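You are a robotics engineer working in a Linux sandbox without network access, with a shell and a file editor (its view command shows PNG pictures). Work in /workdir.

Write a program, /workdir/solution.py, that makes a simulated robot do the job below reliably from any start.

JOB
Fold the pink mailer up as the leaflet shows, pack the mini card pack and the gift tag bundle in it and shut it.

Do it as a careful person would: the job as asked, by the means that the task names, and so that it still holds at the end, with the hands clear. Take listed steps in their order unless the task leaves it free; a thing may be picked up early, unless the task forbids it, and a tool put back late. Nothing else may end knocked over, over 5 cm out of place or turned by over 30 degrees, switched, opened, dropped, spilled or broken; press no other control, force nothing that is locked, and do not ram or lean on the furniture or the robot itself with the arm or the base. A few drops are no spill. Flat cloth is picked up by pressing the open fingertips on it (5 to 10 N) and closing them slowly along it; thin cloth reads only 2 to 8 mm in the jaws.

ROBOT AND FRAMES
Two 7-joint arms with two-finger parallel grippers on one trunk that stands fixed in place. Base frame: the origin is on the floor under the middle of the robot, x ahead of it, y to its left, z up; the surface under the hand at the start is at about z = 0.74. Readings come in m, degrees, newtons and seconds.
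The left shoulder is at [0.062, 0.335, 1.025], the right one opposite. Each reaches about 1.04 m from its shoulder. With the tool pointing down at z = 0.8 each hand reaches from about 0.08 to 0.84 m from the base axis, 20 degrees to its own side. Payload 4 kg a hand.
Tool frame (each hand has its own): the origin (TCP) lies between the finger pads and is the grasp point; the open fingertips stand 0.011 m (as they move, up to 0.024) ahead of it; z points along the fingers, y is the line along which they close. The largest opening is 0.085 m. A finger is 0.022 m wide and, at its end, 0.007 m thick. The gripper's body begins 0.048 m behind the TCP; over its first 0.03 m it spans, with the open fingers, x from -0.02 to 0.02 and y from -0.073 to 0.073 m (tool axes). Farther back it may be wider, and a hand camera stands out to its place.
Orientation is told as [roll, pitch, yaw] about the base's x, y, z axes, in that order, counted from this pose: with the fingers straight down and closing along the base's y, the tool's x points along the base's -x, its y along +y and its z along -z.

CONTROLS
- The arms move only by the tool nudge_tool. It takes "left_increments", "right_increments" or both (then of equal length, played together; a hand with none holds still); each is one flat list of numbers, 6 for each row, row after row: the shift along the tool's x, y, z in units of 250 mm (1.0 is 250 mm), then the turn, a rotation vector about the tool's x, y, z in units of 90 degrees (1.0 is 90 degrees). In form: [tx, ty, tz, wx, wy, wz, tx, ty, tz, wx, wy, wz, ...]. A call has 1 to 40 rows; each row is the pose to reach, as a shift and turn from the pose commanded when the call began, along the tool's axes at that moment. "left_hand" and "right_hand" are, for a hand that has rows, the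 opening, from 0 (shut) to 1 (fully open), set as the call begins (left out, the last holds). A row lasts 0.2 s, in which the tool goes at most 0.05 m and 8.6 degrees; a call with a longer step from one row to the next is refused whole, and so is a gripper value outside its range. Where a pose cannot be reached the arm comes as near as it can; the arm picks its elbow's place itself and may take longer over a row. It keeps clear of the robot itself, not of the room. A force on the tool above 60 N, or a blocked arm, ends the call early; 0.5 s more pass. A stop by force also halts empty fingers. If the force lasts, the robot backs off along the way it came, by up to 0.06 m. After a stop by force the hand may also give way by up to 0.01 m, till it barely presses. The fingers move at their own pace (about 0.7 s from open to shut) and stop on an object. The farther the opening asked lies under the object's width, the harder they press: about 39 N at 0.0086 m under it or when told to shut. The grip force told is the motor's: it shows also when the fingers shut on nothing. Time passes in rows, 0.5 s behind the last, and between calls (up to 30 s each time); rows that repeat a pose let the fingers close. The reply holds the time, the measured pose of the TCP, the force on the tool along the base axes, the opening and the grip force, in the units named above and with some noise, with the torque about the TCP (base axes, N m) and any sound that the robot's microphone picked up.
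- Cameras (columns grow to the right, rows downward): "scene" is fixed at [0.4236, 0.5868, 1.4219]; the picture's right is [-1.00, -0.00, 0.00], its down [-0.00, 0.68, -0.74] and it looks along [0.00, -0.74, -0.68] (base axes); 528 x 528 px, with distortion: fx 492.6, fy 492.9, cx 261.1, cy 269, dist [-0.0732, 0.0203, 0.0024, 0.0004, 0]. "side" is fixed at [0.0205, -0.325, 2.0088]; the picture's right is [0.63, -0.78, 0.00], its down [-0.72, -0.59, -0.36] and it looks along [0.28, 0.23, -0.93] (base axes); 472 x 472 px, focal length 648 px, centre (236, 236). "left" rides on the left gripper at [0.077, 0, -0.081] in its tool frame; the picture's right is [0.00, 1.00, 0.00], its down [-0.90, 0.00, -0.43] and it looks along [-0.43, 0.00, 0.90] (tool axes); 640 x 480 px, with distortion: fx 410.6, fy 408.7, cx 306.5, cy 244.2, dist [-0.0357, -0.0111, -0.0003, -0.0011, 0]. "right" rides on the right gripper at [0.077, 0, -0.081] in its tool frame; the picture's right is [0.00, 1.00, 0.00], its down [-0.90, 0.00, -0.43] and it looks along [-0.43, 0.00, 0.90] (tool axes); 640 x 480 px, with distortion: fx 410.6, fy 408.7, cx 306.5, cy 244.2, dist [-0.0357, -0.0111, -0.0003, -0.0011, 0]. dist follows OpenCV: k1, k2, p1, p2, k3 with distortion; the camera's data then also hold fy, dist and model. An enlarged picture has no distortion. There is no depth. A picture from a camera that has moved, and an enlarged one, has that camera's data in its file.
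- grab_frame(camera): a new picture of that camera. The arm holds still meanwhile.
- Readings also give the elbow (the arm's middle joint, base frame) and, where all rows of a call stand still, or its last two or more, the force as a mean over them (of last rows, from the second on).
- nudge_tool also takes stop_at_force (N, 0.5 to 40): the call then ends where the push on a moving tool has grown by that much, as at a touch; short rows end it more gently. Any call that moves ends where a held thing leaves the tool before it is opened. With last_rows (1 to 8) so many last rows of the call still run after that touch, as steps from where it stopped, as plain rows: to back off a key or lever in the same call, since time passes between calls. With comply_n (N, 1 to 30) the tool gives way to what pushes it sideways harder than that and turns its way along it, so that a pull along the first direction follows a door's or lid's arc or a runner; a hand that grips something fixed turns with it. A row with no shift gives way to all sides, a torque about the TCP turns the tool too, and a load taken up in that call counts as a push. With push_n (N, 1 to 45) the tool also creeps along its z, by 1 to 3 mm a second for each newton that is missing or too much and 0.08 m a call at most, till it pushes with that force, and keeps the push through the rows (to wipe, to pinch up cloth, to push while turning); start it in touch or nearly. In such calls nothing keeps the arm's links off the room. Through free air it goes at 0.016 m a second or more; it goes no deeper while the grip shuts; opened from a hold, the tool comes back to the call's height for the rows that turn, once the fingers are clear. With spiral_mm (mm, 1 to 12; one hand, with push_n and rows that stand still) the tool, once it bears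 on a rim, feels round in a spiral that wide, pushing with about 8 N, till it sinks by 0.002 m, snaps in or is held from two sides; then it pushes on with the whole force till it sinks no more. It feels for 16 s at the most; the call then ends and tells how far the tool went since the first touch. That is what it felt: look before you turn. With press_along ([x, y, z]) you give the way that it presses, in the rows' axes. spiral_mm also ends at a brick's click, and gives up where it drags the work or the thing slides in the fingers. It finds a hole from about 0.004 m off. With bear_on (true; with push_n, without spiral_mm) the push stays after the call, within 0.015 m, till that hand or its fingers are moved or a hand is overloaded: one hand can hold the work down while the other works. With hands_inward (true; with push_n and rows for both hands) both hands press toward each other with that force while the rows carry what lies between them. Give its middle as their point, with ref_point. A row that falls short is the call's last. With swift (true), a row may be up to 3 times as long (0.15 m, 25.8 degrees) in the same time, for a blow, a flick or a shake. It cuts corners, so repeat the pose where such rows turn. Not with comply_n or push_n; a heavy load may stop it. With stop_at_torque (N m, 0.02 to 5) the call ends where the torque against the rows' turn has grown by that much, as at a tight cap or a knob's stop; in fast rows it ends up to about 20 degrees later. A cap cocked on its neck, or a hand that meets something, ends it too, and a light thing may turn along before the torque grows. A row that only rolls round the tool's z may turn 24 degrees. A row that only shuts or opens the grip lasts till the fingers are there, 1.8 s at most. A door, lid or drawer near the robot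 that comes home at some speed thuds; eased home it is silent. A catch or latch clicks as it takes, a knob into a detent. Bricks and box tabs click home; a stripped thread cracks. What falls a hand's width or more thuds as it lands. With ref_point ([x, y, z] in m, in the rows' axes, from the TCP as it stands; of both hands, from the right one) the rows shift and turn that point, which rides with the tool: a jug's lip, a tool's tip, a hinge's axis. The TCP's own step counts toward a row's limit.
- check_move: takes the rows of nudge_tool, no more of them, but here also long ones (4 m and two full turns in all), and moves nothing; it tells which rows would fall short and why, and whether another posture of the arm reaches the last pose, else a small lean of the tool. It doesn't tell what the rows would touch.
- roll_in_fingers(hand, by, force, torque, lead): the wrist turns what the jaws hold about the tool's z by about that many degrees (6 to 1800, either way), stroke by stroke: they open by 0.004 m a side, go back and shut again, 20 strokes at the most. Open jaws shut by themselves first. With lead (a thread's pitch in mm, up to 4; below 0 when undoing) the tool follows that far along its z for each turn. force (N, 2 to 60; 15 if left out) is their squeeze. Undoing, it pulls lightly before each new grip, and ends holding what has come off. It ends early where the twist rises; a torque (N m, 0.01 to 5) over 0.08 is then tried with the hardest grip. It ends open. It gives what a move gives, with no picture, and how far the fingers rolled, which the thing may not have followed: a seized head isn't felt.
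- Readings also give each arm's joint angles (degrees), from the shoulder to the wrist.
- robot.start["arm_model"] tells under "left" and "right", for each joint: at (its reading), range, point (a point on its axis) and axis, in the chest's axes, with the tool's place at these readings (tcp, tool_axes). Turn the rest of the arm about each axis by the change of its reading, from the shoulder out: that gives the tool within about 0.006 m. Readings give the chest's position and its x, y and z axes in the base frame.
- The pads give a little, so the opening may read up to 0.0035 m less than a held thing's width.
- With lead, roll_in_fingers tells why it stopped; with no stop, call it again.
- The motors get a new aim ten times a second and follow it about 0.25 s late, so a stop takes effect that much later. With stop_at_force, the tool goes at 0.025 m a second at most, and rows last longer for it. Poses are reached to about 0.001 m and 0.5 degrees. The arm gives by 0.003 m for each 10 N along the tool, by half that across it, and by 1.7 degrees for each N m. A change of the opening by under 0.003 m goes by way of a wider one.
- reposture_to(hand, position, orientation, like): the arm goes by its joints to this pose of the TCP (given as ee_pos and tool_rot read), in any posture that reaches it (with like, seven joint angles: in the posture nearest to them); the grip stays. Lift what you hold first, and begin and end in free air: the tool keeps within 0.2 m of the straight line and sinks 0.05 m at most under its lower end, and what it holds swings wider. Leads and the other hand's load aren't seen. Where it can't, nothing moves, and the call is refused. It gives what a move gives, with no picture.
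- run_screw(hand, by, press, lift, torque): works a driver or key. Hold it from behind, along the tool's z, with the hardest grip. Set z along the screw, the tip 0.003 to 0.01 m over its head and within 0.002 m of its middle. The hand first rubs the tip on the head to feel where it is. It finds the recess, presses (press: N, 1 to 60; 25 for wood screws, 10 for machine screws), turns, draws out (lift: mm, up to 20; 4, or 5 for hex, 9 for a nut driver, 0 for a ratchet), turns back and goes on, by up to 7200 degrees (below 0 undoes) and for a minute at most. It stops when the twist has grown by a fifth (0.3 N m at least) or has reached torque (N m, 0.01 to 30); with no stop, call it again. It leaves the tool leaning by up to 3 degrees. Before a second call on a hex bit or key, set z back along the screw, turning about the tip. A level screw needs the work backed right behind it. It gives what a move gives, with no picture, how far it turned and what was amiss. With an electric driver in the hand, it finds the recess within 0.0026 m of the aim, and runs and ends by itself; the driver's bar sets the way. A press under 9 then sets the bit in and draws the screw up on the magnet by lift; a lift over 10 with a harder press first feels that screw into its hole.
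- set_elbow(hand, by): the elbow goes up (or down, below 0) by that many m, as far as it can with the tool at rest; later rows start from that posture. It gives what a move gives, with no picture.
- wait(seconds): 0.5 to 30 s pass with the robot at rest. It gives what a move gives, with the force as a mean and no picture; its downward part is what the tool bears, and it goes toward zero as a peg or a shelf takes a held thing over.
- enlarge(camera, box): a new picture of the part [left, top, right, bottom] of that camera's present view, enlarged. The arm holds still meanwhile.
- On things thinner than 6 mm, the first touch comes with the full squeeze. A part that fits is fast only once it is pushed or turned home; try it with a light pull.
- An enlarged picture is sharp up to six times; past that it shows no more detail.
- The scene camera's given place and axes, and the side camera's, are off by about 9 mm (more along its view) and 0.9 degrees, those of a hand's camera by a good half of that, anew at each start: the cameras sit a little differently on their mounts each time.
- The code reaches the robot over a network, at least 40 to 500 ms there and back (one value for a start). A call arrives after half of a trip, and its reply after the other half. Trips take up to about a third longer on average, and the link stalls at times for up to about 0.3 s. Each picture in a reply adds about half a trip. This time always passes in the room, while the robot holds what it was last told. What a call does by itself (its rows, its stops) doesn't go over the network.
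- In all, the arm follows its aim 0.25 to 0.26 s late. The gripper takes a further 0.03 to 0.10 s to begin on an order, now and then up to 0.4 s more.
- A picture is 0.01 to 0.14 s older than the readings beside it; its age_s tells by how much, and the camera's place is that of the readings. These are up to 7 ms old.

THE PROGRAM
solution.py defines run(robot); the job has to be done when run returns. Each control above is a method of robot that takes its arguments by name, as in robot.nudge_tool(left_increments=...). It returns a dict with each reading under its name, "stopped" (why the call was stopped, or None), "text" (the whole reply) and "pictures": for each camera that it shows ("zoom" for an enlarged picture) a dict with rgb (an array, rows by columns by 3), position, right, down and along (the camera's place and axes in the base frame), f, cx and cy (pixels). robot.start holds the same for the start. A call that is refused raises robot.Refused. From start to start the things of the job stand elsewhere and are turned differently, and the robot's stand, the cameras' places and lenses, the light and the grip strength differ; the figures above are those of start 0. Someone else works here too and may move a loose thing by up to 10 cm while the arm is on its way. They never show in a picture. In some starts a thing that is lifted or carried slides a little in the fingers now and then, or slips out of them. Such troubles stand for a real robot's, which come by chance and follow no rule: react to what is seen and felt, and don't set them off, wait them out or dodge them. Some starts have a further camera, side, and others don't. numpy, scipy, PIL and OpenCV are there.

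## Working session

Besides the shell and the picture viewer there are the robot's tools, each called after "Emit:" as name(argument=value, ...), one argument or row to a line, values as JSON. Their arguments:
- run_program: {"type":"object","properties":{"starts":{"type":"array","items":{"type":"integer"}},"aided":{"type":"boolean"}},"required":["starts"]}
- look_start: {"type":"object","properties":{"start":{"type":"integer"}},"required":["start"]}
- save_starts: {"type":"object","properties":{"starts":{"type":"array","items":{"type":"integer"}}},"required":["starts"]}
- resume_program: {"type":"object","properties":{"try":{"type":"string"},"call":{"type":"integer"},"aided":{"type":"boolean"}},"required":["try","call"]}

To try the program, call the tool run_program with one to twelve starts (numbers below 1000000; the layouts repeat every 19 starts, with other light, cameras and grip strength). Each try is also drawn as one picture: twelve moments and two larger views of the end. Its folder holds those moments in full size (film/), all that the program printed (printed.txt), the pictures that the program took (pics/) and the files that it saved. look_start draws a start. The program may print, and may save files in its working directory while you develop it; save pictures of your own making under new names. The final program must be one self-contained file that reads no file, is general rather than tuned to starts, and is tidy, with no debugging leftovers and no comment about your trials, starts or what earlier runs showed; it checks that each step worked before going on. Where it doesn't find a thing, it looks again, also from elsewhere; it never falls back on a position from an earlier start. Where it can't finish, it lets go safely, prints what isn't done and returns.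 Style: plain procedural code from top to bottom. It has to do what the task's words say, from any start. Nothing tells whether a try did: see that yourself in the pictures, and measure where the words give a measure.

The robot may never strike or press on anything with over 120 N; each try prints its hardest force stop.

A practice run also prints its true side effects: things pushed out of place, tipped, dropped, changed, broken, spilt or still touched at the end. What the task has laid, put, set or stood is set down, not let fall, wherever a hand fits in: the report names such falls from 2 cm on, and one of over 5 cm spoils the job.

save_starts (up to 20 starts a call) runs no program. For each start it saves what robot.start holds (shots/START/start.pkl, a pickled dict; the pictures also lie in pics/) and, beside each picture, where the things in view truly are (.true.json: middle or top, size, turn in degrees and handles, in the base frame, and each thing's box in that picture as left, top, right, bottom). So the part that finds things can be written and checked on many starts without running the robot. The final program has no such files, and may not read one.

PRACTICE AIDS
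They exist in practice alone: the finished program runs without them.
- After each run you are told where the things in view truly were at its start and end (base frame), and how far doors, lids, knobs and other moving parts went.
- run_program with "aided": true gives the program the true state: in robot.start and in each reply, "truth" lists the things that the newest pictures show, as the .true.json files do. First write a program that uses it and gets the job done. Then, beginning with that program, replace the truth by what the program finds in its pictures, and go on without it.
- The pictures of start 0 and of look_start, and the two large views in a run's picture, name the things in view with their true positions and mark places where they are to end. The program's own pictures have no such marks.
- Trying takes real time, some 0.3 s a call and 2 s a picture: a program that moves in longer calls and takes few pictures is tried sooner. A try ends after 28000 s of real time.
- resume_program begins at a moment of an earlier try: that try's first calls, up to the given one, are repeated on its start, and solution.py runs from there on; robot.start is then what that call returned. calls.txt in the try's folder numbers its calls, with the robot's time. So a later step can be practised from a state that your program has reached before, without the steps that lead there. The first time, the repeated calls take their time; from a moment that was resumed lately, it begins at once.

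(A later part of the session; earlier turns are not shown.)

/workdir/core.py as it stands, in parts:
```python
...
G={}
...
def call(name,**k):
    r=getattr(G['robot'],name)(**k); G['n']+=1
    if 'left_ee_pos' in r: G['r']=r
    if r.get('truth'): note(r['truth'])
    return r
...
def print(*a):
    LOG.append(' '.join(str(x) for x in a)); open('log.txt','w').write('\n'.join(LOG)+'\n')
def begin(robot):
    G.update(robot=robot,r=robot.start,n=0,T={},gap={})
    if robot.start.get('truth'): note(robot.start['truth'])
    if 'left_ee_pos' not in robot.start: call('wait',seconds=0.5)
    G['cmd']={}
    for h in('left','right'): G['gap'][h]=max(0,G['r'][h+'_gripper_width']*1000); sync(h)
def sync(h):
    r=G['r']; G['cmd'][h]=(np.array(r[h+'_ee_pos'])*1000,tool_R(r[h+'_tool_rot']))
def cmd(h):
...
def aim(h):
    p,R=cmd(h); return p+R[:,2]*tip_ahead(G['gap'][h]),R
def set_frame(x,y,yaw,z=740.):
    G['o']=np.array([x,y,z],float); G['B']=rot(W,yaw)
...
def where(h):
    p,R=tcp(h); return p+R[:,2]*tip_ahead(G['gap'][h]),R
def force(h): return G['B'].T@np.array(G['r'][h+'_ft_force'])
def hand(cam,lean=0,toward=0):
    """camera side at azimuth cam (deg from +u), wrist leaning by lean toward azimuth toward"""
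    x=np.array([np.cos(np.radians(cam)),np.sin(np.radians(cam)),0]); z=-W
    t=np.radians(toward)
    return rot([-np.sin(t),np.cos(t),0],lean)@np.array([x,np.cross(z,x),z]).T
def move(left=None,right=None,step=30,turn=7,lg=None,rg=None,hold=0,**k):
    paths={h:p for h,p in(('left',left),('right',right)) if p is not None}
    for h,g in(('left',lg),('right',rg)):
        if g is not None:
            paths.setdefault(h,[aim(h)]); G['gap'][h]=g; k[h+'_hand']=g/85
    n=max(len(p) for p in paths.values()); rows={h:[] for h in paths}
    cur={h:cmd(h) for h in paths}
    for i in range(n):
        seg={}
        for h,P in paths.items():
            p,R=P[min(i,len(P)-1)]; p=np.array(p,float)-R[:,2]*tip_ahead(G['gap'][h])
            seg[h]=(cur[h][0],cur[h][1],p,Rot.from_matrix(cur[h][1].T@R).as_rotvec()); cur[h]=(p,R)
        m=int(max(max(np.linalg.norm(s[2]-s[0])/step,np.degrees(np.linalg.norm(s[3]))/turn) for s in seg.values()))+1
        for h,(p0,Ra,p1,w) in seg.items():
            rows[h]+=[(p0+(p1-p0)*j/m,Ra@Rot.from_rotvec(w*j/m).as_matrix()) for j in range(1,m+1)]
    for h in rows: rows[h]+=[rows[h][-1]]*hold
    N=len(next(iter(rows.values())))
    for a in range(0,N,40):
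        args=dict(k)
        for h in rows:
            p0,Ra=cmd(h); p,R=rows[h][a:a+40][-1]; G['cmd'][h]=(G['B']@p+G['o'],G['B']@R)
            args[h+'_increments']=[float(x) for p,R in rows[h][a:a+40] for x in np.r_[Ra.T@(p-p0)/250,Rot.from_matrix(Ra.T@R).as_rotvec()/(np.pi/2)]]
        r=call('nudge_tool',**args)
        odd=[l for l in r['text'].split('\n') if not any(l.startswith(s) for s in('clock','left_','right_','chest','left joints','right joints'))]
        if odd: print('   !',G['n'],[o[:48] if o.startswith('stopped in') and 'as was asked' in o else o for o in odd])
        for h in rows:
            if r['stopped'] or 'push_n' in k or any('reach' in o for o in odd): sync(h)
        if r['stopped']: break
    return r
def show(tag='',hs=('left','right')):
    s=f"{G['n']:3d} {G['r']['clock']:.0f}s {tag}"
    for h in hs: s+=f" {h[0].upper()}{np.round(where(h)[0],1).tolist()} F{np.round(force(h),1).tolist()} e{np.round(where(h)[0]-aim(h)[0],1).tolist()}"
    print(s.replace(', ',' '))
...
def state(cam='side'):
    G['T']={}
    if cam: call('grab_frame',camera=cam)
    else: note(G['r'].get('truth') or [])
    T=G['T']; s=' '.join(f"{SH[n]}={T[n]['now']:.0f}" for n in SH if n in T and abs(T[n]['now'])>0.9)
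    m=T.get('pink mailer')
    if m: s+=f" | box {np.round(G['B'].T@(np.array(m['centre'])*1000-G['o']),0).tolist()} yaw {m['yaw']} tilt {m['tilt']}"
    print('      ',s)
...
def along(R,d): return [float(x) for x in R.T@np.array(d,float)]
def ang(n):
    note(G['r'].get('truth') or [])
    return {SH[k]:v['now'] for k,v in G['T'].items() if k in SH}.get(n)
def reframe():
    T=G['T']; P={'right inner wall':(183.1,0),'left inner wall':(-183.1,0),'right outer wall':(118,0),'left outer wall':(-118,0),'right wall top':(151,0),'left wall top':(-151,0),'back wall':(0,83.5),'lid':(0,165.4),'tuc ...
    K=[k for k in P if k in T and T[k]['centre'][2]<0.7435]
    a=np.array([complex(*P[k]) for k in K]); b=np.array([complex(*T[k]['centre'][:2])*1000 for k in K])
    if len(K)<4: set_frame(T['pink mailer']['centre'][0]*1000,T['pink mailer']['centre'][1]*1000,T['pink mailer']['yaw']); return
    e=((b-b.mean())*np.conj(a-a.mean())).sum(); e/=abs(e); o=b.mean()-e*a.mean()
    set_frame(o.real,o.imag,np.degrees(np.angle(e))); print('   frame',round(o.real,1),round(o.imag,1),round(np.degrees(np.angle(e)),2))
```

```bash
cd /workdir; d=$(ls -d runs/* | tail -1); echo $d; cat $d/log.txt
```

```text
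runs/009_start4
        | box [0.0, 0.0, 1.0] yaw -92.0 tilt 0
   frame 425.7 -69.1 -91.69
   ! 4 ['stopped in row 6 (right hand): the force on the ']
  4 15s table R[59.2 -75.7 3.3] F[0.0 -0.3 -0.2] e[0.0 0.0 0.0]
  5 16s edge R[59.9 -71.9 3.4] F[0.6 0.3 0.2] e[0.7 -0.2 0.1]
  6 18s push L[-18.6 0.1 8.1] F[-2.1 -1.4 19.3] e[0.1 0.2 -0.1] R[59.0 -63.9 5.2] F[0.3 -3.4 6.9] e[0.0 0.0 0.0]
  7 20s F=0.0 L[-18.5 0.2 8.1] F[-2.4 -1.6 21.0] e[0.2 0.3 -0.1] R[59.9 -46.8 15.2] F[-0.1 0.2 -0.7] e[0.0 0.0 0.0]
  8 21s F=0.0 R[59.3 -36.9 23.9] F[0.0 -0.4 0.3] e[0.0 0.0 0.0]
  9 23s F=0.0 R[59.4 -31.7 26.7] F[-0.8 0.3 -1.1] e[0.0 0.2 -0.2]
 10 25s F=0.0 R[58.4 -24.9 28.2] F[0.9 -0.6 -0.3] e[-0.9 0.1 -0.7]
 11 27s F=0.0 R[59.1 -17.0 31.0] F[-0.6 0.5 0.6] e[-0.3 -0.1 -0.9]
 12 30s F=0.0 R[59.1 -7.7 33.8] F[-0.8 -0.5 0.1] e[-0.2 -0.8 -0.1]
 13 32s F=0.0 R[58.4 -16.8 34.0] F[-0.0 0.4 -0.2] e[-0.9 0.1 0.1]
 14 35s F=0.0 R[59.6 -31.7 29.1] F[0.3 0.5 0.7] e[0.2 0.2 0.2]
        | box [-0.0, 0.0, 1.0] yaw -92.0 tilt 0
```

```bash
cd /workdir; cat > e.py <<'E'
def run(robot):
    begin(robot); set_frame(425.6,-68.7,-91.8)
    L=hand(0,35,180)
    move(left=[aim('left')],hold=5,push_n=30,bear_on=True,press_along=along(L,-W))
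    state()
    for kind,lean in(('x',6),('pad',3),('x',0)):
        reframe()
        if kind=='x':
            gap=0; R=hand(-90,lean,90); off=np.array([0,-11*np.cos(np.radians(lean)),11*np.sin(np.radians(lean))])
        else:
            gap=85; R=hand(0,lean,-90); s=1 if R[1,1]<0 else -1; off=-R[:,1]*s*gap/2
        print('test',kind,lean)
        def sh(t): print('  ',G['n'],t,np.round(where('right')[0]-off,1),np.round(force('right'),1),'F',ang('F'),'g',G['r']['right_gripper_width'])
        move(right=[(off+[60,-117,25],R)],rg=gap)
        move(right=[(off+[60,-117,3],R)],step=10)
        move(right=[(off+[60,-117,-0.7],R)],step=1,hold=2); sh('table')
        v=-114
        for i in range(8):
            move(right=[(off+[60,v,-0.7],R)],step=1,hold=2); sh(f'v {v}')
            if force('right')[1]<-7 or where('right')[0][2]-off[2]>1.5: break
            v+=1
        for w in (3,7,11,15):
            move(right=[(off+[60,v+w*w/118,w],R)],step=2,hold=2); sh(f'w {w}')
            if force('right')[1]>-1 and ang('F')<2: break
        else:
            break
        move(right=[(aim('right')[0]+[0,-10,0],R),(aim('right')[0]+[0,-10,20],R)])
    state()
E
cat core.py e.py > solution.py
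```

```text
(no output)
```

Emit:
resume_program(
  try="runs/007_start4",
  call=4,
  aided=true,
)

```text
start 4: the program ran to its end; ended at 32 s after 17 calls; force stops 0; side effects: card mailer is still touched; card mailer front is still touched; picture: runs/010_start4/film.png
truly, at the start (base frame, m): pink mailer middle [0.426, -0.069, 0.741], turned -92.0 degrees; mini card pack middle [0.501, 0.256, 0.749], turned -29.0 degrees; pink mailer inside top [0.43, -0.069, 0.743], turned -92.0 degrees; gift tag bundle middle [0.458, -0.375, 0.749], turned 75.0 degrees; pink mailer right inner wall middle [0.42, -0.252, 0.741], turned to 0.0 degrees (shut 90.0, open 0.0); pink mailer right wall top middle [0.421, -0.22, 0.741], turned to 0.0 degrees (shut 90.0, open 0.0); pink mailer right back ear middle [0.504, -0.18, 0.741], turned to 0.0 degrees (shut 90.0, open 0.0); pink mailer right outer wall middle [0.422, -0.187, 0.741], turned to -0.0 degrees (shut 90.0, open 0.0); pink mailer right lid wing middle [0.588, -0.173, 0.741], turned to 0.0 degrees (shut 90.0, open 0.0); pink mailer right front ear middle [0.34, -0.175, 0.741], turned to -0.0 degrees (shut 90.0, open 0.0); pink mailer back wall middle [0.509, -0.071, 0.741], turned to -0.0 degrees (shut 90.0, open 0.0); pink mailer lid middle [0.591, -0.074, 0.741], turned to -0.0 degrees (shut 90.0, open 0.0); pink mailer left inner wall middle [0.431, 0.114, 0.741], turned to 0.0 degrees (shut 90.0, open 0.0); pink mailer left wall top middle [0.43, 0.082, 0.741], turned to 0.0 degrees (shut 90.0, open 0.0); pink mailer left outer wall middle [0.429, 0.049, 0.741], turned to -0.0 degrees (shut 90.0, open 0.0); pink mailer front wall middle [0.342, -0.066, 0.741], turned to 0.0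 degrees (shut 90.0, open 0.0)
truly, at the end (base frame, m): pink mailer middle [0.427, -0.069, 0.741], turned -91.0 degrees; mini card pack middle [0.501, 0.256, 0.749], turned -29.0 degrees; pink mailer inside top [0.431, -0.069, 0.743], turned -91.0 degrees; gift tag bundle middle [0.458, -0.375, 0.749], turned 75.0 degrees; pink mailer right front ear middle [0.343, -0.176, 0.747], turned to 0.0 degrees (shut 90.0, open 0.0); pink mailer front wall middle [0.344, -0.067, 0.747], turned to 11.8 degrees (shut 90.0, open 0.0); pink mailer back wall middle [0.51, -0.071, 0.741], turned to 0.0 degrees (shut 90.0, open 0.0); pink mailer left outer wall middle [0.43, 0.049, 0.742], turned to 0.1 degrees (shut 90.0, open 0.0); pink mailer left front ear middle [0.348, 0.041, 0.747], turned to 0.0 degrees (shut 90.0, open 0.0); pink mailer left back ear middle [0.512, 0.037, 0.742], turned to 0.0 degrees (shut 90.0, open 0.0); pink mailer left wall top middle [0.43, 0.082, 0.742], turned to -0.0 degrees (shut 90.0, open 0.0); pink mailer right outer wall middle [0.424, -0.187, 0.742], turned to 0.1 degrees (shut 90.0, open 0.0); pink mailer right wall top middle [0.423, -0.22, 0.742], turned to -0.0 degrees (shut 90.0, open 0.0); pink mailer left inner wall middle [0.431, 0.114, 0.742], turned to -0.0 degrees (shut 90.0, open 0.0); pink mailer right back ear middle [0.506, -0.18, 0.742], turned to 0.0 degrees (shut 90.0, open 0.0); pink mailer lid middle [0.592, -0.073, 0.742], turned to -0.0 degrees (shut 90.0, open 0.0)
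truly, parts that move: pink mailer right inner wall turns from 90 (shut) to 0 (open) degrees: 0 at the start, 0 to 0 on the way, 0 at the end; pink mailer right wall top turns from 90 (shut) to 0 (open) degrees: 0 at the start, 0 to 0 on the way, -0 at the end; pink mailer right back ear turns from 90 (shut) to 0 (open) degrees: 0 at the start, 0 to 0 on the way, 0 at the end; pink mailer right outer wall turns from 90 (shut) to 0 (open) degrees: -0 at the start, -0 to 0.1 on the way, 0.1 at the end; pink mailer right lid wing turns from 90 (shut) to 0 (open) degrees: 0 at the start, 0 to 0 on the way, 0 at the end; pink mailer right front ear turns from 90 (shut) to 0 (open) degrees: -0 at the start, -0 to -0 on the way, 0 at the end; pink mailer back wall turns from 90 (shut) to 0 (open) degrees: -0 at the start, -0 to -0 on the way, 0 at the end; pink mailer lid turns from 90 (shut) to 0 (open) degrees: -0 at the start, -0 to -0 on the way, -0 at the end
```

```bash
cd /workdir; d=$(ls -d runs/* | tail -1); echo $d; cat $d/log.txt
```

```text
runs/010_start4
        | box [0.0, 0.0, 1.0] yaw -92.0 tilt 0
   frame 425.7 -69.1 -91.69
test x 6
   5 table [ 5.950e+01 -1.171e+02 -1.000e-01] [ 1.  -0.1  2. ] F 0.2 g 0.0003
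   6 v -114 [  60.  -114.4   -0. ] [-1.2 -1.3  2. ] F 0.2 g 0.0003
   7 v -113 [  59.6 -113.9   -0. ] [0.2 0.6 0.1] F 0.2 g 0.0003
   8 v -112 [  60.1 -113.1   -0. ] [-0.1 -2.1  2.7] F 0.0 g 0.0003
   9 v -111 [  60.1 -113.    -0. ] [-0.3 -5.2  3.8] F 0.0 g 0.0003
   10 v -110 [  60.1 -112.9   -0. ] [ 0.3 -5.   1.4] F 0.1 g 0.0003
   11 v -109 [  60.1 -112.9   -0. ] [ 0.5 -4.3  0.3] F 0.1 g 0.0003
   12 v -108 [  60.2 -112.8   -0. ] [ 1.7 -8.9  4. ] F 0.0 g 0.0003
   13 w 3 [  60.3 -112.1    2.6] [ 0.1 -5.8  0. ] F 2.2 g 0.0003
   14 w 7 [  60.7 -111.7    6.4] [-0.1 -6.9 -1.5] F 6.2 g 0.0003
   15 w 11 [  60.7 -110.8   10. ] [ 1.1 -6.1 -1.9] F 9.6 g 0.0003
   16 w 15 [  60.6 -110.    13.1] [ 0.8 -7.4 -2.2] F 11.8 g 0.0003
       F=12 | box [-0.0, 1.0, 1.0] yaw -91.0 tilt 0
```

```bash
cd /workdir; echo "np.set_printoptions(suppress=True,linewidth=200)" >> core.py; cat > e.py <<'E'
def run(robot):
    begin(robot); set_frame(426.5,-69.0,-91.4)
    R=hand(-90,6,90); off=np.array([0,-10.94,1.15])
    def sh(t): print('  ',G['n'],t,np.round(where('right')[0]-off,1),np.round(force('right'),1),'F',ang('F'))
    def arc(a,r,t=0): a=np.radians(a); return off+[60,-54-r*np.cos(a)-t*np.sin(a),1.4+r*np.sin(a)-t*np.cos(a)]
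    state()
    for a in (20,30,40,50,60):
        move(right=[(arc(a-5,56,2),R),(arc(a,56,2),R)],step=3,hold=2); sh(f'arc {a}')
    move(right=[(arc(50,75,10),R),(arc(20,85),R)],step=5,hold=2); sh('off')
    call('wait',seconds=3); sh('wait')
    R=hand(-90,0,90); off=np.array([0,-11,0])
    move(right=[(off+[60,-120,35],R)],step=10)
    for v in (-85,-70,-55.4,-42,-30,-20):
        move(right=[(off+[60,v,35 if v<-50 else 30],R)] if v<-50 else [(off+[60,-55,45],R),(arc(90+np.degrees(np.arcsin((v+55.4)/50)),50,1.4),R)],step=5,hold=2); sh(f'v {v}')
        p=aim('right')[0]
        move(right=[(off+[60,-65,45],R)]*(v>-50)+[(off+[60,-105,35],R)],step=8,hold=2); sh('   back')
    call('wait',seconds=10); sh('wait')
    call('wait',seconds=30); sh('wait')
    state()
E
cat core.py e.py > solution.py
```

```text
(no output)
```

Emit:
resume_program(
  try="runs/010_start4",
  call=20,
  aided=true,
)

```text
start 4: the program ran to its end; ended at 127 s after 24 calls; force stops 0; side effects: card mailer is still touched; picture: runs/011_start4/film.png
truly, at the start (base frame, m): pink mailer middle [0.426, -0.069, 0.741], turned -92.0 degrees; mini card pack middle [0.501, 0.256, 0.749], turned -29.0 degrees; pink mailer inside top [0.43, -0.069, 0.743], turned -92.0 degrees; gift tag bundle middle [0.458, -0.375, 0.749], turned 75.0 degrees; pink mailer right inner wall middle [0.42, -0.252, 0.741], turned to 0.0 degrees (shut 90.0, open 0.0); pink mailer right wall top middle [0.421, -0.22, 0.741], turned to 0.0 degrees (shut 90.0, open 0.0); pink mailer right back ear middle [0.504, -0.18, 0.741], turned to 0.0 degrees (shut 90.0, open 0.0); pink mailer right outer wall middle [0.422, -0.187, 0.741], turned to -0.0 degrees (shut 90.0, open 0.0); pink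 mailer right lid wing middle [0.588, -0.173, 0.741], turned to 0.0 degrees (shut 90.0, open 0.0); pink mailer right front ear middle [0.34, -0.175, 0.741], turned to -0.0 degrees (shut 90.0, open 0.0); pink mailer back wall middle [0.509, -0.071, 0.741], turned to -0.0 degrees (shut 90.0, open 0.0); pink mailer lid middle [0.591, -0.074, 0.741], turned to -0.0 degrees (shut 90.0, open 0.0); pink mailer left inner wall middle [0.431, 0.114, 0.741], turned to 0.0 degrees (shut 90.0, open 0.0); pink mailer left wall top middle [0.43, 0.082, 0.741], turned to 0.0 degrees (shut 90.0, open 0.0); pink mailer left outer wall middle [0.429, 0.049, 0.741], turned to -0.0 degrees (shut 90.0, open 0.0); pink mailer front wall middle [0.342, -0.066, 0.741], turned to 0.0 degrees (shut 90.0, open 0.0)
truly, at the end (base frame, m): pink mailer middle [0.428, -0.07, 0.741], turned -91.0 degrees; mini card pack middle [0.501, 0.256, 0.749], turned -29.0 degrees; pink mailer inside top [0.432, -0.07, 0.743], turned -91.0 degrees; gift tag bundle middle [0.458, -0.375, 0.749], turned 75.0 degrees; pink mailer right front ear middle [0.343, -0.176, 0.742], turned to 0.0 degrees (shut 90.0, open 0.0); pink mailer front wall middle [0.345, -0.068, 0.742], turned to 0.0 degrees (shut 90.0, open 0.0); pink mailer back wall middle [0.511, -0.072, 0.742], turned to 0.0 degrees (shut 90.0, open 0.0); pink mailer left outer wall middle [0.43, 0.048, 0.742], turned to 0.3 degrees (shut 90.0, open 0.0); pink mailer left front ear middle [0.348, 0.041, 0.742], turned to 0.0 degrees (shut 90.0, open 0.0); pink mailer left back ear middle [0.512, 0.037, 0.742], turned to 0.0 degrees (shut 90.0, open 0.0); pink mailer left wall top middle [0.431, 0.081, 0.742], turned to -0.0 degrees (shut 90.0, open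 0.0); pink mailer right outer wall middle [0.425, -0.188, 0.742], turned to 0.2 degrees (shut 90.0, open 0.0); pink mailer left inner wall middle [0.432, 0.113, 0.742], turned to -0.0 degrees (shut 90.0, open 0.0); pink mailer right wall top middle [0.424, -0.22, 0.742], turned to -0.1 degrees (shut 90.0, open 0.0); pink mailer right back ear middle [0.508, -0.18, 0.742], turned to 0.0 degrees (shut 90.0, open 0.0); pink mailer lid middle [0.593, -0.073, 0.742], turned to -0.1 degrees (shut 90.0, open 0.0)
truly, parts that move: pink mailer right inner wall turns from 90 (shut) to 0 (open) degrees: 0 at the start, 0 to 0 on the way, -0 at the end; pink mailer right wall top turns from 90 (shut) to 0 (open) degrees: 0 at the start, -0.1 to 0 on the way, -0.1 at the end; pink mailer right back ear turns from 90 (shut) to 0 (open) degrees: 0 at the start, 0 to 0.1 on the way, 0 at the end; pink mailer right outer wall turns from 90 (shut) to 0 (open) degrees: -0 at the start, -0 to 0.3 on the way, 0.2 at the end; pink mailer right lid wing turns from 90 (shut) to 0 (open) degrees: 0 at the start, 0 to 0 on the way, 0 at the end; pink mailer right front ear turns from 90 (shut) to 0 (open) degrees: -0 at the start, -0 to -0 on the way, 0 at the end; pink mailer back wall turns from 90 (shut) to 0 (open) degrees: -0 at the start, -0 to 0.1 on the way, 0 at the end; pink mailer lid turns from 90 (shut) to 0 (open) degrees: -0 at the start, -0.1 to -0 on the way, -0.1 at the end
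```

```bash
cd /workdir; d=$(ls -d runs/* | tail -1); echo $d; cat $d/log.txt; tail -3 runs/010_start4/calls.txt; head -3 runs/010_start4/calls.txt
```

```text
runs/011_start4
       F=10 | box [-0.0, 1.0, 1.0] yaw -91.0 tilt 0
   2 arc 20 [  59.6 -104.2   20. ] [ 0.1 -1.1 -0.1] F 0.0
   3 arc 30 [  59.3 -100.4   29.2] [ 0.4  1.  -0.1] F 0.0
   4 arc 40 [ 59.7 -94.   38.7] [-0.5  0.3  0.6] F 0.0
   5 arc 50 [ 60.3 -88.6  45.8] [-0.6  0.2 -0.4] F 0.0
   6 arc 60 [ 59.8 -80.5  51. ] [-0.2  0.4 -0.3] F 0.0
   7 off [  58.3 -131.6   32.7] [ 0.2  0.4 -0.5] F 0.0
   8 wait [  58.3 -131.5   32.7] [0.5 0.7 0.8] F 0.0
   10 v -85 [ 60.2 -81.5  37.5] [ 0.1  0.1 -0.2] F 0.0
   11    back [  61.4 -101.4   37.1] [-0.7  1.5 -0.7] F 0.0
   12 v -70 [ 59.7 -66.8  37.5] [-1.  -0.1 -0.6] F 0.0
   13    back [  59.9 -102.2   35.9] [-0.2 -0.1 -0.8] F 0.0
   14 v -55.4 [ 60.1 -52.8  37. ] [ 0.7  0.3 -0.4] F 0.0
   15    back [  60.3 -101.4   37.7] [-0.9 -0.   0.1] F 0.0
   16 v -42 [ 59.5 -38.5  52.2] [-0.3  0.7  0.6] F 0.0
   17    back [  59.5 -102.4   37. ] [ 0.8 -0.1  0.3] F 0.0
   18 v -30 [ 60.3 -27.7  48.1] [-0.3 -0.  -0.1] F 0.0
   19    back [  60.3 -102.7   38.1] [-0.2  0.1 -0.2] F 0.0
   20 v -20 [ 59.6 -17.   40. ] [0.6 0.  0. ] F 0.0
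   21    back [  59.8 -102.4   37.2] [ 0.2  0.4 -0.2] F 0.0
   22 wait [  59.8 -102.5   37.1] [-0.1 -0.4  0.8] F 0.0
   23 wait [  59.8 -102.5   37.1] [-0.4 -0.  -0.2] F 0.0
        | box [1.0, 2.0, 1.0] yaw -91.0 tilt 0
19 29.8 s nudge_tool
20 31.4 s nudge_tool
21 31.6 s grab_frame
1 3.5 s nudge_tool
2 4.6 s nudge_tool
3 6.3 s nudge_tool
```

```bash
cd /workdir; python3 - <<'E'
s=open('core.py').read()
s=s.replace("""    r=getattr(G['robot'],name)(**k); G['n']+=1
""","""    r=getattr(G['robot'],name)(**k); G['n']+=1
    if name!='nudge_tool': keep()
""")
s=s.replace("""        if r['stopped']: break
""","""        keep()
        if r['stopped']: break
""")
s=s.replace("""def sync(h):
""","""    if RESUME: G.update(pickle.loads(RESUME))
KEPT={}
def keep():
    KEPT[G['n']]=pickle.dumps({k:v for k,v in G.items() if k not in('robot','r')}); pickle.dump(KEPT,open('kept.pkl','wb'))
def sync(h):
""")
open('core.py','w').write(s)
E
cat > mk <<'E'
#!/usr/bin/env python3
import sys,pickle,glob
res=None
if len(sys.argv)>2:
    d=glob.glob('/workdir/runs/%03d_*'%int(sys.argv[1]))[0]; res=pickle.load(open(d+'/kept.pkl','rb'))[int(sys.argv[2])]; print(d)
open('/workdir/solution.py','w').write('RESUME=%r\n'%res+open('/workdir/core.py').read()+open('/workdir/e.py').read())
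E
cat > lg <<'E'
#!/bin/bash
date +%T; cd /workdir; d=$(ls -d runs/* | tail -1); echo $d; cat $d/log.txt
E
chmod +x mk lg
cat > e.py <<'E'
def run(robot):
    begin(robot); set_frame(425.6,-68.7,-91.8)
    G['n']=4
    L=hand(0,35,180)
    move(left=[aim('left')],hold=3,push_n=30,bear_on=True,press_along=along(L,-W))
    state(); reframe()
    R=hand(-90,6,90); off=np.array([0,-10.94,1.15])
    def sh(t): print('  ',G['n'],t,np.round(where('right')[0]-off,1),np.round(force('right'),1),'F',ang('F'))
    def arc(a,r,t=0): a=np.radians(a); return off+[50,-54-r*np.cos(a)-t*np.sin(a),1.4+r*np.sin(a)-t*np.cos(a)]
    move(right=[(off+[50,-117,25],R)],rg=0)
    move(right=[(off+[50,-117,3],R)],step=10)
    move(right=[(off+[50,-117,-0.7],R),(off+[50,-107.5,-0.7],R)],step=2,hold=2); sh('preload')
    move(right=[(arc(a,53.5+a/25,2),R) for a in range(5,61,5)],step=6,hold=2); sh('60')
    move(right=[(arc(50,75,10),R),(arc(20,85),R)],step=8,hold=2); sh('off')
    R=hand(-90,0,90); off=np.array([0,-11,0])
    move(right=[(off+[50,-120,30],R)],step=10)
    for v in (-70,-55.4,-42,-30,-20):
        move(right=[(off+[50,v,30],R)] if v<-50 else [(off+[50,-60,45],R),(arc(90+np.degrees(np.arcsin((v+55.4)/50)),50,1.4),R)],step=8,hold=2); sh(f'v {v}')
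        move(right=[(off+[50,-65,45],R)]*(v>-50)+[(off+[50,-105,30],R)],step=15,hold=2); sh('   back')
    call('wait',seconds=10); sh('wait')
    state()
E
./mk
```

```text
(no output)
```

Emit:
resume_program(
  try="runs/007_start4",
  call=4,
  aided=true,
)

```text
start 4: the program ran to its end; ended at 58 s after 20 calls; force stops 0; side effects: card mailer is still touched; picture: runs/012_start4/film.png
truly, at the start (base frame, m): pink mailer middle [0.426, -0.069, 0.741], turned -92.0 degrees; mini card pack middle [0.501, 0.256, 0.749], turned -29.0 degrees; pink mailer inside top [0.43, -0.069, 0.743], turned -92.0 degrees; gift tag bundle middle [0.458, -0.375, 0.749], turned 75.0 degrees; pink mailer right inner wall middle [0.42, -0.252, 0.741], turned to 0.0 degrees (shut 90.0, open 0.0); pink mailer right wall top middle [0.421, -0.22, 0.741], turned to 0.0 degrees (shut 90.0, open 0.0); pink mailer right back ear middle [0.504, -0.18, 0.741], turned to 0.0 degrees (shut 90.0, open 0.0); pink mailer right outer wall middle [0.422, -0.187, 0.741], turned to -0.0 degrees (shut 90.0, open 0.0); pink mailer right lid wing middle [0.588, -0.173, 0.741], turned to 0.0 degrees (shut 90.0, open 0.0); pink mailer right front ear middle [0.34, -0.175, 0.741], turned to -0.0 degrees (shut 90.0, open 0.0); pink mailer back wall middle [0.509, -0.071, 0.741], turned to -0.0 degrees (shut 90.0, open 0.0); pink mailer lid middle [0.591, -0.074, 0.741], turned to -0.0 degrees (shut 90.0, open 0.0); pink mailer left inner wall middle [0.431, 0.114, 0.741], turned to 0.0 degrees (shut 90.0, open 0.0); pink mailer left wall top middle [0.43, 0.082, 0.741], turned to 0.0 degrees (shut 90.0, open 0.0); pink mailer left outer wall middle [0.429, 0.049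, 0.741], turned to -0.0 degrees (shut 90.0, open 0.0); pink mailer front wall middle [0.342, -0.066, 0.741], turned to 0.0 degrees (shut 90.0, open 0.0)
truly, at the end (base frame, m): pink mailer middle [0.427, -0.069, 0.741], turned -92.0 degrees; mini card pack middle [0.501, 0.256, 0.749], turned -29.0 degrees; pink mailer inside top [0.431, -0.069, 0.743], turned -92.0 degrees; gift tag bundle middle [0.458, -0.375, 0.749], turned 75.0 degrees; pink mailer front wall middle [0.343, -0.067, 0.742], turned to 0.0 degrees (shut 90.0, open 0.0); pink mailer right front ear middle [0.342, -0.176, 0.742], turned to 0.0 degrees (shut 90.0, open 0.0); pink mailer back wall middle [0.51, -0.072, 0.742], turned to 0.0 degrees (shut 90.0, open 0.0); pink mailer left outer wall middle [0.43, 0.049, 0.742], turned to 0.1 degrees (shut 90.0, open 0.0); pink mailer left front ear middle [0.347, 0.041, 0.742], turned to 0.0 degrees (shut 90.0, open 0.0); pink mailer left back ear middle [0.512, 0.037, 0.742], turned to 0.0 degrees (shut 90.0, open 0.0); pink mailer left wall top middle [0.431, 0.081, 0.742], turned to -0.0 degrees (shut 90.0, open 0.0); pink mailer right outer wall middle [0.424, -0.187, 0.742], turned to 0.1 degrees (shut 90.0, open 0.0); pink mailer left inner wall middle [0.432, 0.114, 0.742], turned to -0.0 degrees (shut 90.0, open 0.0); pink mailer right back ear middle [0.506, -0.18, 0.742], turned to 0.0 degrees (shut 90.0, open 0.0); pink mailer right wall top middle [0.423, -0.22, 0.742], turned to -0.0 degrees (shut 90.0, open 0.0); pink mailer lid middle [0.592, -0.074, 0.742], turned to -0.0 degrees (shut 90.0, open 0.0)
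truly, parts that move: pink mailer right inner wall turns from 90 (shut) to 0 (open) degrees: 0 at the start, 0 to 0 on the way, -0 at the end; pink mailer right wall top turns from 90 (shut) to 0 (open) degrees: 0 at the start, 0 to 0 on the way, -0 at the end; pink mailer right back ear turns from 90 (shut) to 0 (open) degrees: 0 at the start, 0 to 0 on the way, 0 at the end; pink mailer right outer wall turns from 90 (shut) to 0 (open) degrees: -0 at the start, -0 to 0.1 on the way, 0.1 at the end; pink mailer right lid wing turns from 90 (shut) to 0 (open) degrees: 0 at the start, 0 to 0 on the way, 0 at the end; pink mailer right front ear turns from 90 (shut) to 0 (open) degrees: -0 at the start, -0 to -0 on the way, 0 at the end; pink mailer back wall turns from 90 (shut) to 0 (open) degrees: -0 at the start, -0 to -0 on the way, 0 at the end; pink mailer lid turns from 90 (shut) to 0 (open) degrees: -0 at the start, -0 to -0 on the way, -0 at the end
```

```bash
/workdir/lg
```

```text
01:16:31
runs/012_start4
        | box [0.0, 0.0, 1.0] yaw -92.0 tilt 0
   frame 425.7 -69.1 -91.69
   9 preload [  49.7 -112.9   -0.1] [-0.3 -8.3  4.2] F 0.1
   10 60 [ 50.4 -83.3  48.1] [0.3 0.2 0.4] F 0.0
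   11 off [  48.8 -134.8   30.1] [ 0.5 -0.2 -0.4] F 0.0
   13 v -70 [ 50.6 -70.4  29.7] [ 0.1 -0.2 -0.4] F 0.0
   14    back [  50.  -106.6   31.3] [0.2 0.3 0.5] F 0.0
   15 v -55.4 [ 49.4 -55.5  30.1] [-0.1  0.8  0.5] F 0.0
   16    back [  50.  -104.4   31. ] [ 0.2  0.  -0.4] F 0.0
   17 v -42 [ 49.4 -42.2  49.7] [-0.7 -0.3 -0.3] F 0.0
   18    back [  49.8 -103.9   30.5] [-0.7  0.1 -0.4] F 0.0
   19 v -30 [ 51.6 -31.7  46.1] [ 0.6  0.9 -0.2] F 0.0
   20    back [  50.6 -103.8   29.4] [ 0.1 -1.  -0.3] F 0.0
   21 v -20 [ 49.4 -19.6  38.5] [ 0.6  0.1 -0.5] F 0.0
   22    back [  49.5 -106.1   29.7] [ 0.  -0.2  0. ] F 0.0
   23 wait [  49.4 -106.    29.7] [-0.2 -0.4  0. ] F 0.0
        | box [-0.0, 1.0, 1.0] yaw -92.0 tilt 0
```

Emit:
save_starts(
  starts=[23,42,61,80],
)

```text
shots/23: start.pkl, pics/000_scene.true.json, pics/000_right.true.json, pics/000_left.true.json, pics/000_side.true.json
shots/42: start.pkl, pics/000_scene.true.json, pics/000_right.true.json, pics/000_left.true.json, pics/000_side.true.json
shots/61: start.pkl, pics/000_scene.true.json, pics/000_right.true.json, pics/000_left.true.json, pics/000_side.true.json
shots/80: start.pkl, pics/000_scene.true.json, pics/000_right.true.json, pics/000_left.true.json, pics/000_side.true.json
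```

```bash
cd /workdir; python3 - <<'E'
import pickle,json
for s in (4,23,42,61,80):
    d=pickle.load(open(f'shots/{s}/start.pkl','rb')); t=json.load(open(f'shots/{s}/pics/000_scene.true.json'))['things']
    print(s,d['pictures']['scene']['position'],d['left_ee_pos'],list(d['pictures']),[(x['centre'],x['yaw']) for x in t if x['name'] in('pink mailer','mini card pack')])
E
```

```text
4 [0.2564 0.6864 1.3468] [0.4444, 0.1179, 1.0794] ['scene', 'right', 'left', 'side'] [([0.426, -0.069, 0.741], -92.0), ([0.501, 0.256, 0.749], -29.0)]
23 [0.136  1.2809 1.797 ] [0.4531, 0.078, 1.08] ['scene', 'right', 'left', 'side'] [([0.426, -0.069, 0.741], -92.0), ([0.5, 0.256, 0.749], -29.0)]
42 [0.2208 0.6093 1.441 ] [0.4465, 0.1087, 1.0634] ['scene', 'right', 'left', 'side'] [([0.426, -0.069, 0.741], -92.0), ([0.501, 0.256, 0.749], -29.0)]
61 [ 0.0734 -0.6792  1.3769] [0.5359, 0.0917, 1.0082] ['scene', 'right', 'left', 'side'] [([0.426, -0.069, 0.741], -92.0), ([0.5, 0.256, 0.749], -29.0)]
80 [0.4805 0.9814 1.5957] [0.4358, 0.1459, 1.0668] ['scene', 'right', 'left', 'side'] [([0.426, -0.069, 0.741], -92.0), ([0.5, 0.256, 0.749], -29.0)]
```

```bash
cd /workdir; cat > e.py <<'E'
def run(robot):
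    begin(robot); set_frame(425.6,-68.9,-91.75)
    var={0.2564:0,0.136:1,0.2208:2}[round(float(robot.start['pictures']['scene']['position'][0]),4)]
    L=hand(0,35,180)
    if var==0: gap=85; Rf=lambda b:hand(0,b,-90); t=7; b0=3; pre=3.5
    if var==1: gap=0; Rf=lambda b:hand(90,b,-90); t=22; b0=-6; pre=6
    if var==2: gap=0; Rf=lambda b:hand(0,b,-90); t=14; b0=-12; pre=5
    def off(R):
        if var==0: return -R[:,1]*np.sign(-R[1,1])*42.5
        if var==1: return -R[:,0]*11
        return R[:,1]*np.sign(-R[1,1])*7
    def P(v,w,b): R=Rf(b); return (np.array([55,v,w])+off(R),R)
    def sh(s): p,R=where('right'); print('  ',G['n'],s,np.round(p-off(R),1),np.round(force('right'),1),'F',ang('F'))
    if var==1: move(right=[([60,-200,200],hand(-10))],step=45,turn=8)
    move(left=[([-20,0,40],L)],right=[P(-117,40,b0)],lg=75,rg=gap,step=45,turn=8)
    move(left=[([-20,0,10],L)],right=[P(-117,4,b0)],step=10)
    move(left=[aim('left')],hold=6,push_n=35,bear_on=True,press_along=along(L,-W)); show('press')
    state()
    w0=-0.7+max(0,t*np.sin(np.radians(b0)))
    move(right=[P(-117,w0,b0),P(-113+pre,w0,b0)],step=2,hold=1); sh('preload')
    if var==0: seq=[[(b,7*np.sin(np.radians(b))-0.3) for b in bs] for bs in((10,20),(30,45))]
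    if var==1: seq=[[(-3,2),(3,4),(10,6),(18,8.5)],[(25,11),(35,14),(45,17)]]
    if var==2: seq=[[(-6,2),(3,4),(10,5),(20,7)],[(30,9),(45,11)]]
    for s in seq:
        move(right=[P(-113+pre+w*w/118,w,b) for b,w in s],step=3,turn=6); sh(s[-1])
    b,w=seq[-1][-1]
    for v in (-102,-92):
        move(right=[P(v,w,b)],step=4,hold=2); sh(v)
        if ang('F')<3: break
    else:
        for v,w in((-85,22),(-75,30)):
            move(right=[P(v,w,b)],step=4,hold=3); sh(v)
        move(right=[P(-125,25,b)],step=15,hold=2); sh('back')
E
./mk
```

```text
(no output)
```

Emit:
run_program(
  starts=[4,23,42],
  aided=true,
)

```text
start 4: the program ran to its end; ended at 16 s after 8 calls; force stops 0; side effects: card mailer is still touched; card mailer front is still touched; picture: runs/014_start4/film.png
truly, at the start (base frame, m): pink mailer middle [0.426, -0.069, 0.741], turned -92.0 degrees; mini card pack middle [0.501, 0.256, 0.749], turned -29.0 degrees; pink mailer inside top [0.43, -0.069, 0.743], turned -92.0 degrees; gift tag bundle middle [0.458, -0.375, 0.749], turned 75.0 degrees; pink mailer right inner wall middle [0.42, -0.252, 0.741], turned to 0.0 degrees (shut 90.0, open 0.0); pink mailer right wall top middle [0.421, -0.22, 0.741], turned to 0.0 degrees (shut 90.0, open 0.0); pink mailer right back ear middle [0.504, -0.18, 0.741], turned to 0.0 degrees (shut 90.0, open 0.0); pink mailer right outer wall middle [0.422, -0.187, 0.741], turned to -0.0 degrees (shut 90.0, open 0.0); pink mailer right lid wing middle [0.588, -0.173, 0.741], turned to 0.0 degrees (shut 90.0, open 0.0); pink mailer right front ear middle [0.34, -0.175, 0.741], turned to -0.0 degrees (shut 90.0, open 0.0); pink mailer back wall middle [0.509, -0.071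, 0.741], turned to -0.0 degrees (shut 90.0, open 0.0); pink mailer lid middle [0.591, -0.074, 0.741], turned to -0.0 degrees (shut 90.0, open 0.0); pink mailer left inner wall middle [0.431, 0.114, 0.741], turned to 0.0 degrees (shut 90.0, open 0.0); pink mailer left wall top middle [0.43, 0.082, 0.741], turned to 0.0 degrees (shut 90.0, open 0.0); pink mailer left outer wall middle [0.429, 0.049, 0.741], turned to -0.0 degrees (shut 90.0, open 0.0); pink mailer front wall middle [0.342, -0.066, 0.741], turned to 0.0 degrees (shut 90.0, open 0.0)
truly, at the end (base frame, m): pink mailer middle [0.426, -0.069, 0.741], turned -92.0 degrees; mini card pack middle [0.501, 0.256, 0.749], turned -29.0 degrees; pink mailer inside top [0.43, -0.069, 0.743], turned -92.0 degrees; gift tag bundle middle [0.458, -0.375, 0.749], turned 75.0 degrees; pink mailer front wall middle [0.343, -0.067, 0.741], turned to 0.0 degrees (shut 90.0, open 0.0); pink mailer right front ear middle [0.341, -0.175, 0.742], turned to 0.0 degrees (shut 90.0, open 0.0); pink mailer back wall middle [0.509, -0.072, 0.741], turned to 0.0 degrees (shut 90.0, open 0.0); pink mailer left outer wall middle [0.429, 0.049, 0.741], turned to 0.0 degrees (shut 90.0, open 0.0); pink mailer right outer wall middle [0.422, -0.187, 0.741], turned to 0.0 degrees (shut 90.0, open 0.0); pink mailer left back ear middle [0.511, 0.037, 0.742], turned to 0.0 degrees (shut 90.0, open 0.0); pink mailer left front ear middle [0.347, 0.042, 0.741], turned to 0.0 degrees (shut 90.0, open 0.0); pink mailer left wall top middle [0.43, 0.082, 0.742], turned to -0.0 degrees (shut 90.0, open 0.0); pink mailer right wall top middle [0.421, -0.22, 0.742], turned to -0.0 degrees (shut 90.0, open 0.0); pink mailer left inner wall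 middle [0.431, 0.114, 0.742], turned to -0.0 degrees (shut 90.0, open 0.0); pink mailer right back ear middle [0.505, -0.18, 0.742], turned to 0.0 degrees (shut 90.0, open 0.0); pink mailer right inner wall middle [0.42, -0.252, 0.742], turned to -0.0 degrees (shut 90.0, open 0.0)
truly, parts that move: pink mailer right inner wall turns from 90 (shut) to 0 (open) degrees: 0 at the start, 0 to 0 on the way, -0 at the end; pink mailer right wall top turns from 90 (shut) to 0 (open) degrees: 0 at the start, 0 to 0 on the way, -0 at the end; pink mailer right back ear turns from 90 (shut) to 0 (open) degrees: 0 at the start, 0 to 0 on the way, 0 at the end; pink mailer right outer wall turns from 90 (shut) to 0 (open) degrees: -0 at the start, -0 to -0 on the way, 0 at the end; pink mailer right lid wing turns from 90 (shut) to 0 (open) degrees: 0 at the start, 0 to 0 on the way, 0 at the end; pink mailer right front ear turns from 90 (shut) to 0 (open) degrees: -0 at the start, -0 to -0 on the way, 0 at the end; pink mailer back wall turns from 90 (shut) to 0 (open) degrees: -0 at the start, -0 to -0 on the way, 0 at the end; pink mailer lid turns from 90 (shut) to 0 (open) degrees: -0 at the start, -0 to -0 on the way, -0 at the end

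start 23: the program crashed; ended at 9 s after 7 calls; force stops 0; side effects: none; picture: runs/014_start23/film.png
truly, at the start (base frame, m): pink mailer middle [0.426, -0.069, 0.741], turned -92.0 degrees; mini card pack middle [0.5, 0.256, 0.749], turned -29.0 degrees; pink mailer inside top [0.43, -0.069, 0.743], turned -92.0 degrees; gift tag bundle middle [0.458, -0.375, 0.749], turned 75.0 degrees; pink mailer right inner wall middle [0.42, -0.252, 0.741], turned to 0.0 degrees (shut 90.0, open 0.0); pink mailer right wall top middle [0.421, -0.22, 0.741], turned to 0.0 degrees (shut 90.0, open 0.0); pink mailer right outer wall middle [0.422, -0.187, 0.741], turned to -0.0 degrees (shut 90.0, open 0.0); pink mailer right back ear middle [0.504, -0.18, 0.741], turned to 0.0 degrees (shut 90.0, open 0.0); pink mailer left wall top middle [0.43, 0.082, 0.741], turned to 0.0 degrees (shut 90.0, open 0.0); pink mailer left outer wall middle [0.429, 0.049, 0.741], turned to -0.0 degrees (shut 90.0, open 0.0); pink mailer left inner wall middle [0.431, 0.114, 0.741], turned to 0.0 degrees (shut 90.0, open 0.0); pink mailer right front ear middle [0.34, -0.175, 0.741], turned to -0.0 degrees (shut 90.0, open 0.0); pink mailer left back ear middle [0.511, 0.037, 0.741], turned to 0.0 degrees (shut 90.0, open 0.0); pink mailer right lid wing middle [0.589, -0.172, 0.741], turned to 0.0 degrees (shut 90.0, open 0.0); pink mailer left front ear middle [0.347, 0.042, 0.741], turned to -0.0 degrees (shut 90.0, open 0.0); pink mailer left lid wing middle [0.595, 0.025, 0.741], turned to 0.0 degrees (shut 90.0, open 0.0)
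truly, at the end (base frame, m): pink mailer middle [0.426, -0.069, 0.741], turned -92.0 degrees; mini card pack middle [0.5, 0.256, 0.749], turned -29.0 degrees; pink mailer inside top [0.43, -0.069, 0.743], turned -92.0 degrees; gift tag bundle middle [0.458, -0.375, 0.749], turned 75.0 degrees; pink mailer left outer wall middle [0.429, 0.049, 0.741], turned to -0.0 degrees (shut 90.0, open 0.0); pink mailer left back ear middle [0.511, 0.037, 0.741], turned to 0.0 degrees (shut 90.0, open 0.0); pink mailer left wall top middle [0.43, 0.082, 0.741], turned to 0.0 degrees (shut 90.0, open 0.0); pink mailer back wall middle [0.509, -0.071, 0.741], turned to -0.0 degrees (shut 90.0, open 0.0); pink mailer left front ear middle [0.347, 0.042, 0.741], turned to -0.0 degrees (shut 90.0, open 0.0); pink mailer left inner wall middle [0.431, 0.114, 0.741], turned to 0.0 degrees (shut 90.0, open 0.0); pink mailer right front ear middle [0.34, -0.175, 0.741], turned to -0.0 degrees (shut 90.0, open 0.0); pink mailer front wall middle [0.342, -0.066, 0.741], turned to 0.0 degrees (shut 90.0, open 0.0); pink mailer left lid wing middle [0.595, 0.025, 0.741], turned to 0.0 degrees (shut 90.0, open 0.0); pink mailer lid middle [0.591, -0.074, 0.741], turned to -0.0 degrees (shut 90.0, open 0.0); pink mailer right outer wall middle [0.422, -0.187, 0.741], turned to -0.0 degrees (shut 90.0, open 0.0); pink mailer right back ear middle [0.504, -0.18, 0.741], turned to 0.0 degrees (shut 90.0, open 0.0)
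truly, parts that move: pink mailer right inner wall turns from 90 (shut) to 0 (open) degrees: 0 at the start, 0 to 0 on the way, 0 at the end; pink mailer right wall top turns from 90 (shut) to 0 (open) degrees: 0 at the start, 0 to 0 on the way, 0 at the end; pink mailer right outer wall turns from 90 (shut) to 0 (open) degrees: -0 at the start, -0 to -0 on the way, -0 at the end; pink mailer right back ear turns from 90 (shut) to 0 (open) degrees: 0 at the start, 0 to 0 on the way, 0 at the end; pink mailer left wall top turns from 90 (shut) to 0 (open) degrees: 0 at the start, 0 to 0 on the way, 0 at the end; pink mailer left outer wall turns from 90 (shut) to 0 (open) degrees: -0 at the start, -0 to -0 on the way, -0 at the end; pink mailer left inner wall turns from 90 (shut) to 0 (open) degrees: 0 at the start, 0 to 0 on the way, 0 at the end; pink mailer right front ear turns from 90 (shut) to 0 (open) degrees: -0 at the start, -0 to -0 on the way, -0 at the end
Traceback (most recent call last):
  File "solution.py", line 128, in run
    move(right=[P(-117,w0,b0),P(-113+pre,w0,b0)],step=2,hold=1); sh('preload')
    ~~~~^^^^^^^^^^^^^^^^^^^^^^^^^^^^^^^^^^^^^^^^^^^^^^^^^^^^^^^
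  File "solution.py", line 72, in move
    r=call('nudge_tool',**args)
  File "solution.py", line 12, in call
    r=getattr(G['robot'],name)(**k); G['n']+=1
Refused: row 1 steps farther than a row can; nothing moved

start 42: the program ran to its end; ended at 16 s after 8 calls; force stops 0; side effects: card mailer is still touched; picture: runs/014_start42/film.png
truly, at the start (base frame, m): pink mailer middle [0.426, -0.069, 0.741], turned -92.0 degrees; mini card pack middle [0.501, 0.256, 0.749], turned -29.0 degrees; pink mailer inside top [0.43, -0.069, 0.743], turned -92.0 degrees; gift tag bundle middle [0.458, -0.375, 0.749], turned 75.0 degrees; pink mailer right inner wall middle [0.42, -0.252, 0.741], turned to 0.0 degrees (shut 90.0, open 0.0); pink mailer right wall top middle [0.421, -0.22, 0.741], turned to 0.0 degrees (shut 90.0, open 0.0); pink mailer right back ear middle [0.504, -0.18, 0.741], turned to 0.0 degrees (shut 90.0, open 0.0); pink mailer right outer wall middle [0.422, -0.187, 0.741], turned to -0.0 degrees (shut 90.0, open 0.0); pink mailer right lid wing middle [0.588, -0.173, 0.741], turned to 0.0 degrees (shut 90.0, open 0.0); pink mailer right front ear middle [0.34, -0.175, 0.741], turned to -0.0 degrees (shut 90.0, open 0.0); pink mailer left inner wall middle [0.431, 0.114, 0.741], turned to 0.0 degrees (shut 90.0, open 0.0); pink mailer left wall top middle [0.43, 0.082, 0.741], turned to 0.0 degrees (shut 90.0, open 0.0); pink mailer left outer wall middle [0.429, 0.049, 0.741], turned to -0.0 degrees (shut 90.0, open 0.0); pink mailer back wall middle [0.509, -0.071, 0.741], turned to -0.0 degrees (shut 90.0, open 0.0); pink mailer left back ear middle [0.511, 0.037, 0.741], turned to 0.0 degrees (shut 90.0, open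 0.0); pink mailer left front ear middle [0.347, 0.042, 0.741], turned to -0.0 degrees (shut 90.0, open 0.0)
truly, at the end (base frame, m): pink mailer middle [0.426, -0.069, 0.741], turned -92.0 degrees; mini card pack middle [0.501, 0.256, 0.749], turned -29.0 degrees; pink mailer inside top [0.43, -0.069, 0.743], turned -92.0 degrees; gift tag bundle middle [0.458, -0.375, 0.749], turned 75.0 degrees; pink mailer front wall middle [0.343, -0.067, 0.742], turned to 0.3 degrees (shut 90.0, open 0.0); pink mailer right front ear middle [0.341, -0.175, 0.742], turned to 0.0 degrees (shut 90.0, open 0.0); pink mailer back wall middle [0.51, -0.071, 0.741], turned to 0.0 degrees (shut 90.0, open 0.0); pink mailer left outer wall middle [0.429, 0.049, 0.741], turned to 0.0 degrees (shut 90.0, open 0.0); pink mailer left back ear middle [0.511, 0.037, 0.741], turned to 0.0 degrees (shut 90.0, open 0.0); pink mailer left front ear middle [0.347, 0.042, 0.742], turned to 0.0 degrees (shut 90.0, open 0.0); pink mailer left wall top middle [0.43, 0.082, 0.742], turned to -0.0 degrees (shut 90.0, open 0.0); pink mailer right outer wall middle [0.423, -0.187, 0.741], turned to 0.0 degrees (shut 90.0, open 0.0); pink mailer left inner wall middle [0.431, 0.114, 0.742], turned to -0.0 degrees (shut 90.0, open 0.0); pink mailer right back ear middle [0.505, -0.18, 0.742], turned to 0.0 degrees (shut 90.0, open 0.0); pink mailer right wall top middle [0.422, -0.22, 0.742], turned to -0.0 degrees (shut 90.0, open 0.0); pink mailer lid middle [0.591, -0.074, 0.742], turned to -0.0 degrees (shut 90.0, open 0.0)
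truly, parts that move: pink mailer right inner wall turns from 90 (shut) to 0 (open) degrees: 0 at the start, 0 to 0 on the way, 0 at the end; pink mailer right wall top turns from 90 (shut) to 0 (open) degrees: 0 at the start, 0 to 0 on the way, -0 at the end; pink mailer right back ear turns from 90 (shut) to 0 (open) degrees: 0 at the start, 0 to 0 on the way, 0 at the end; pink mailer right outer wall turns from 90 (shut) to 0 (open) degrees: -0 at the start, -0 to -0 on the way, 0 at the end; pink mailer right lid wing turns from 90 (shut) to 0 (open) degrees: 0 at the start, 0 to 0 on the way, 0 at the end; pink mailer right front ear turns from 90 (shut) to 0 (open) degrees: -0 at the start, -0 to -0 on the way, 0 at the end; pink mailer left inner wall turns from 90 (shut) to 0 (open) degrees: 0 at the start, 0 to 0 on the way, -0 at the end; pink mailer left wall top turns from 90 (shut) to 0 (open) degrees: 0 at the start, 0 to 0 on the way, -0 at the end
```

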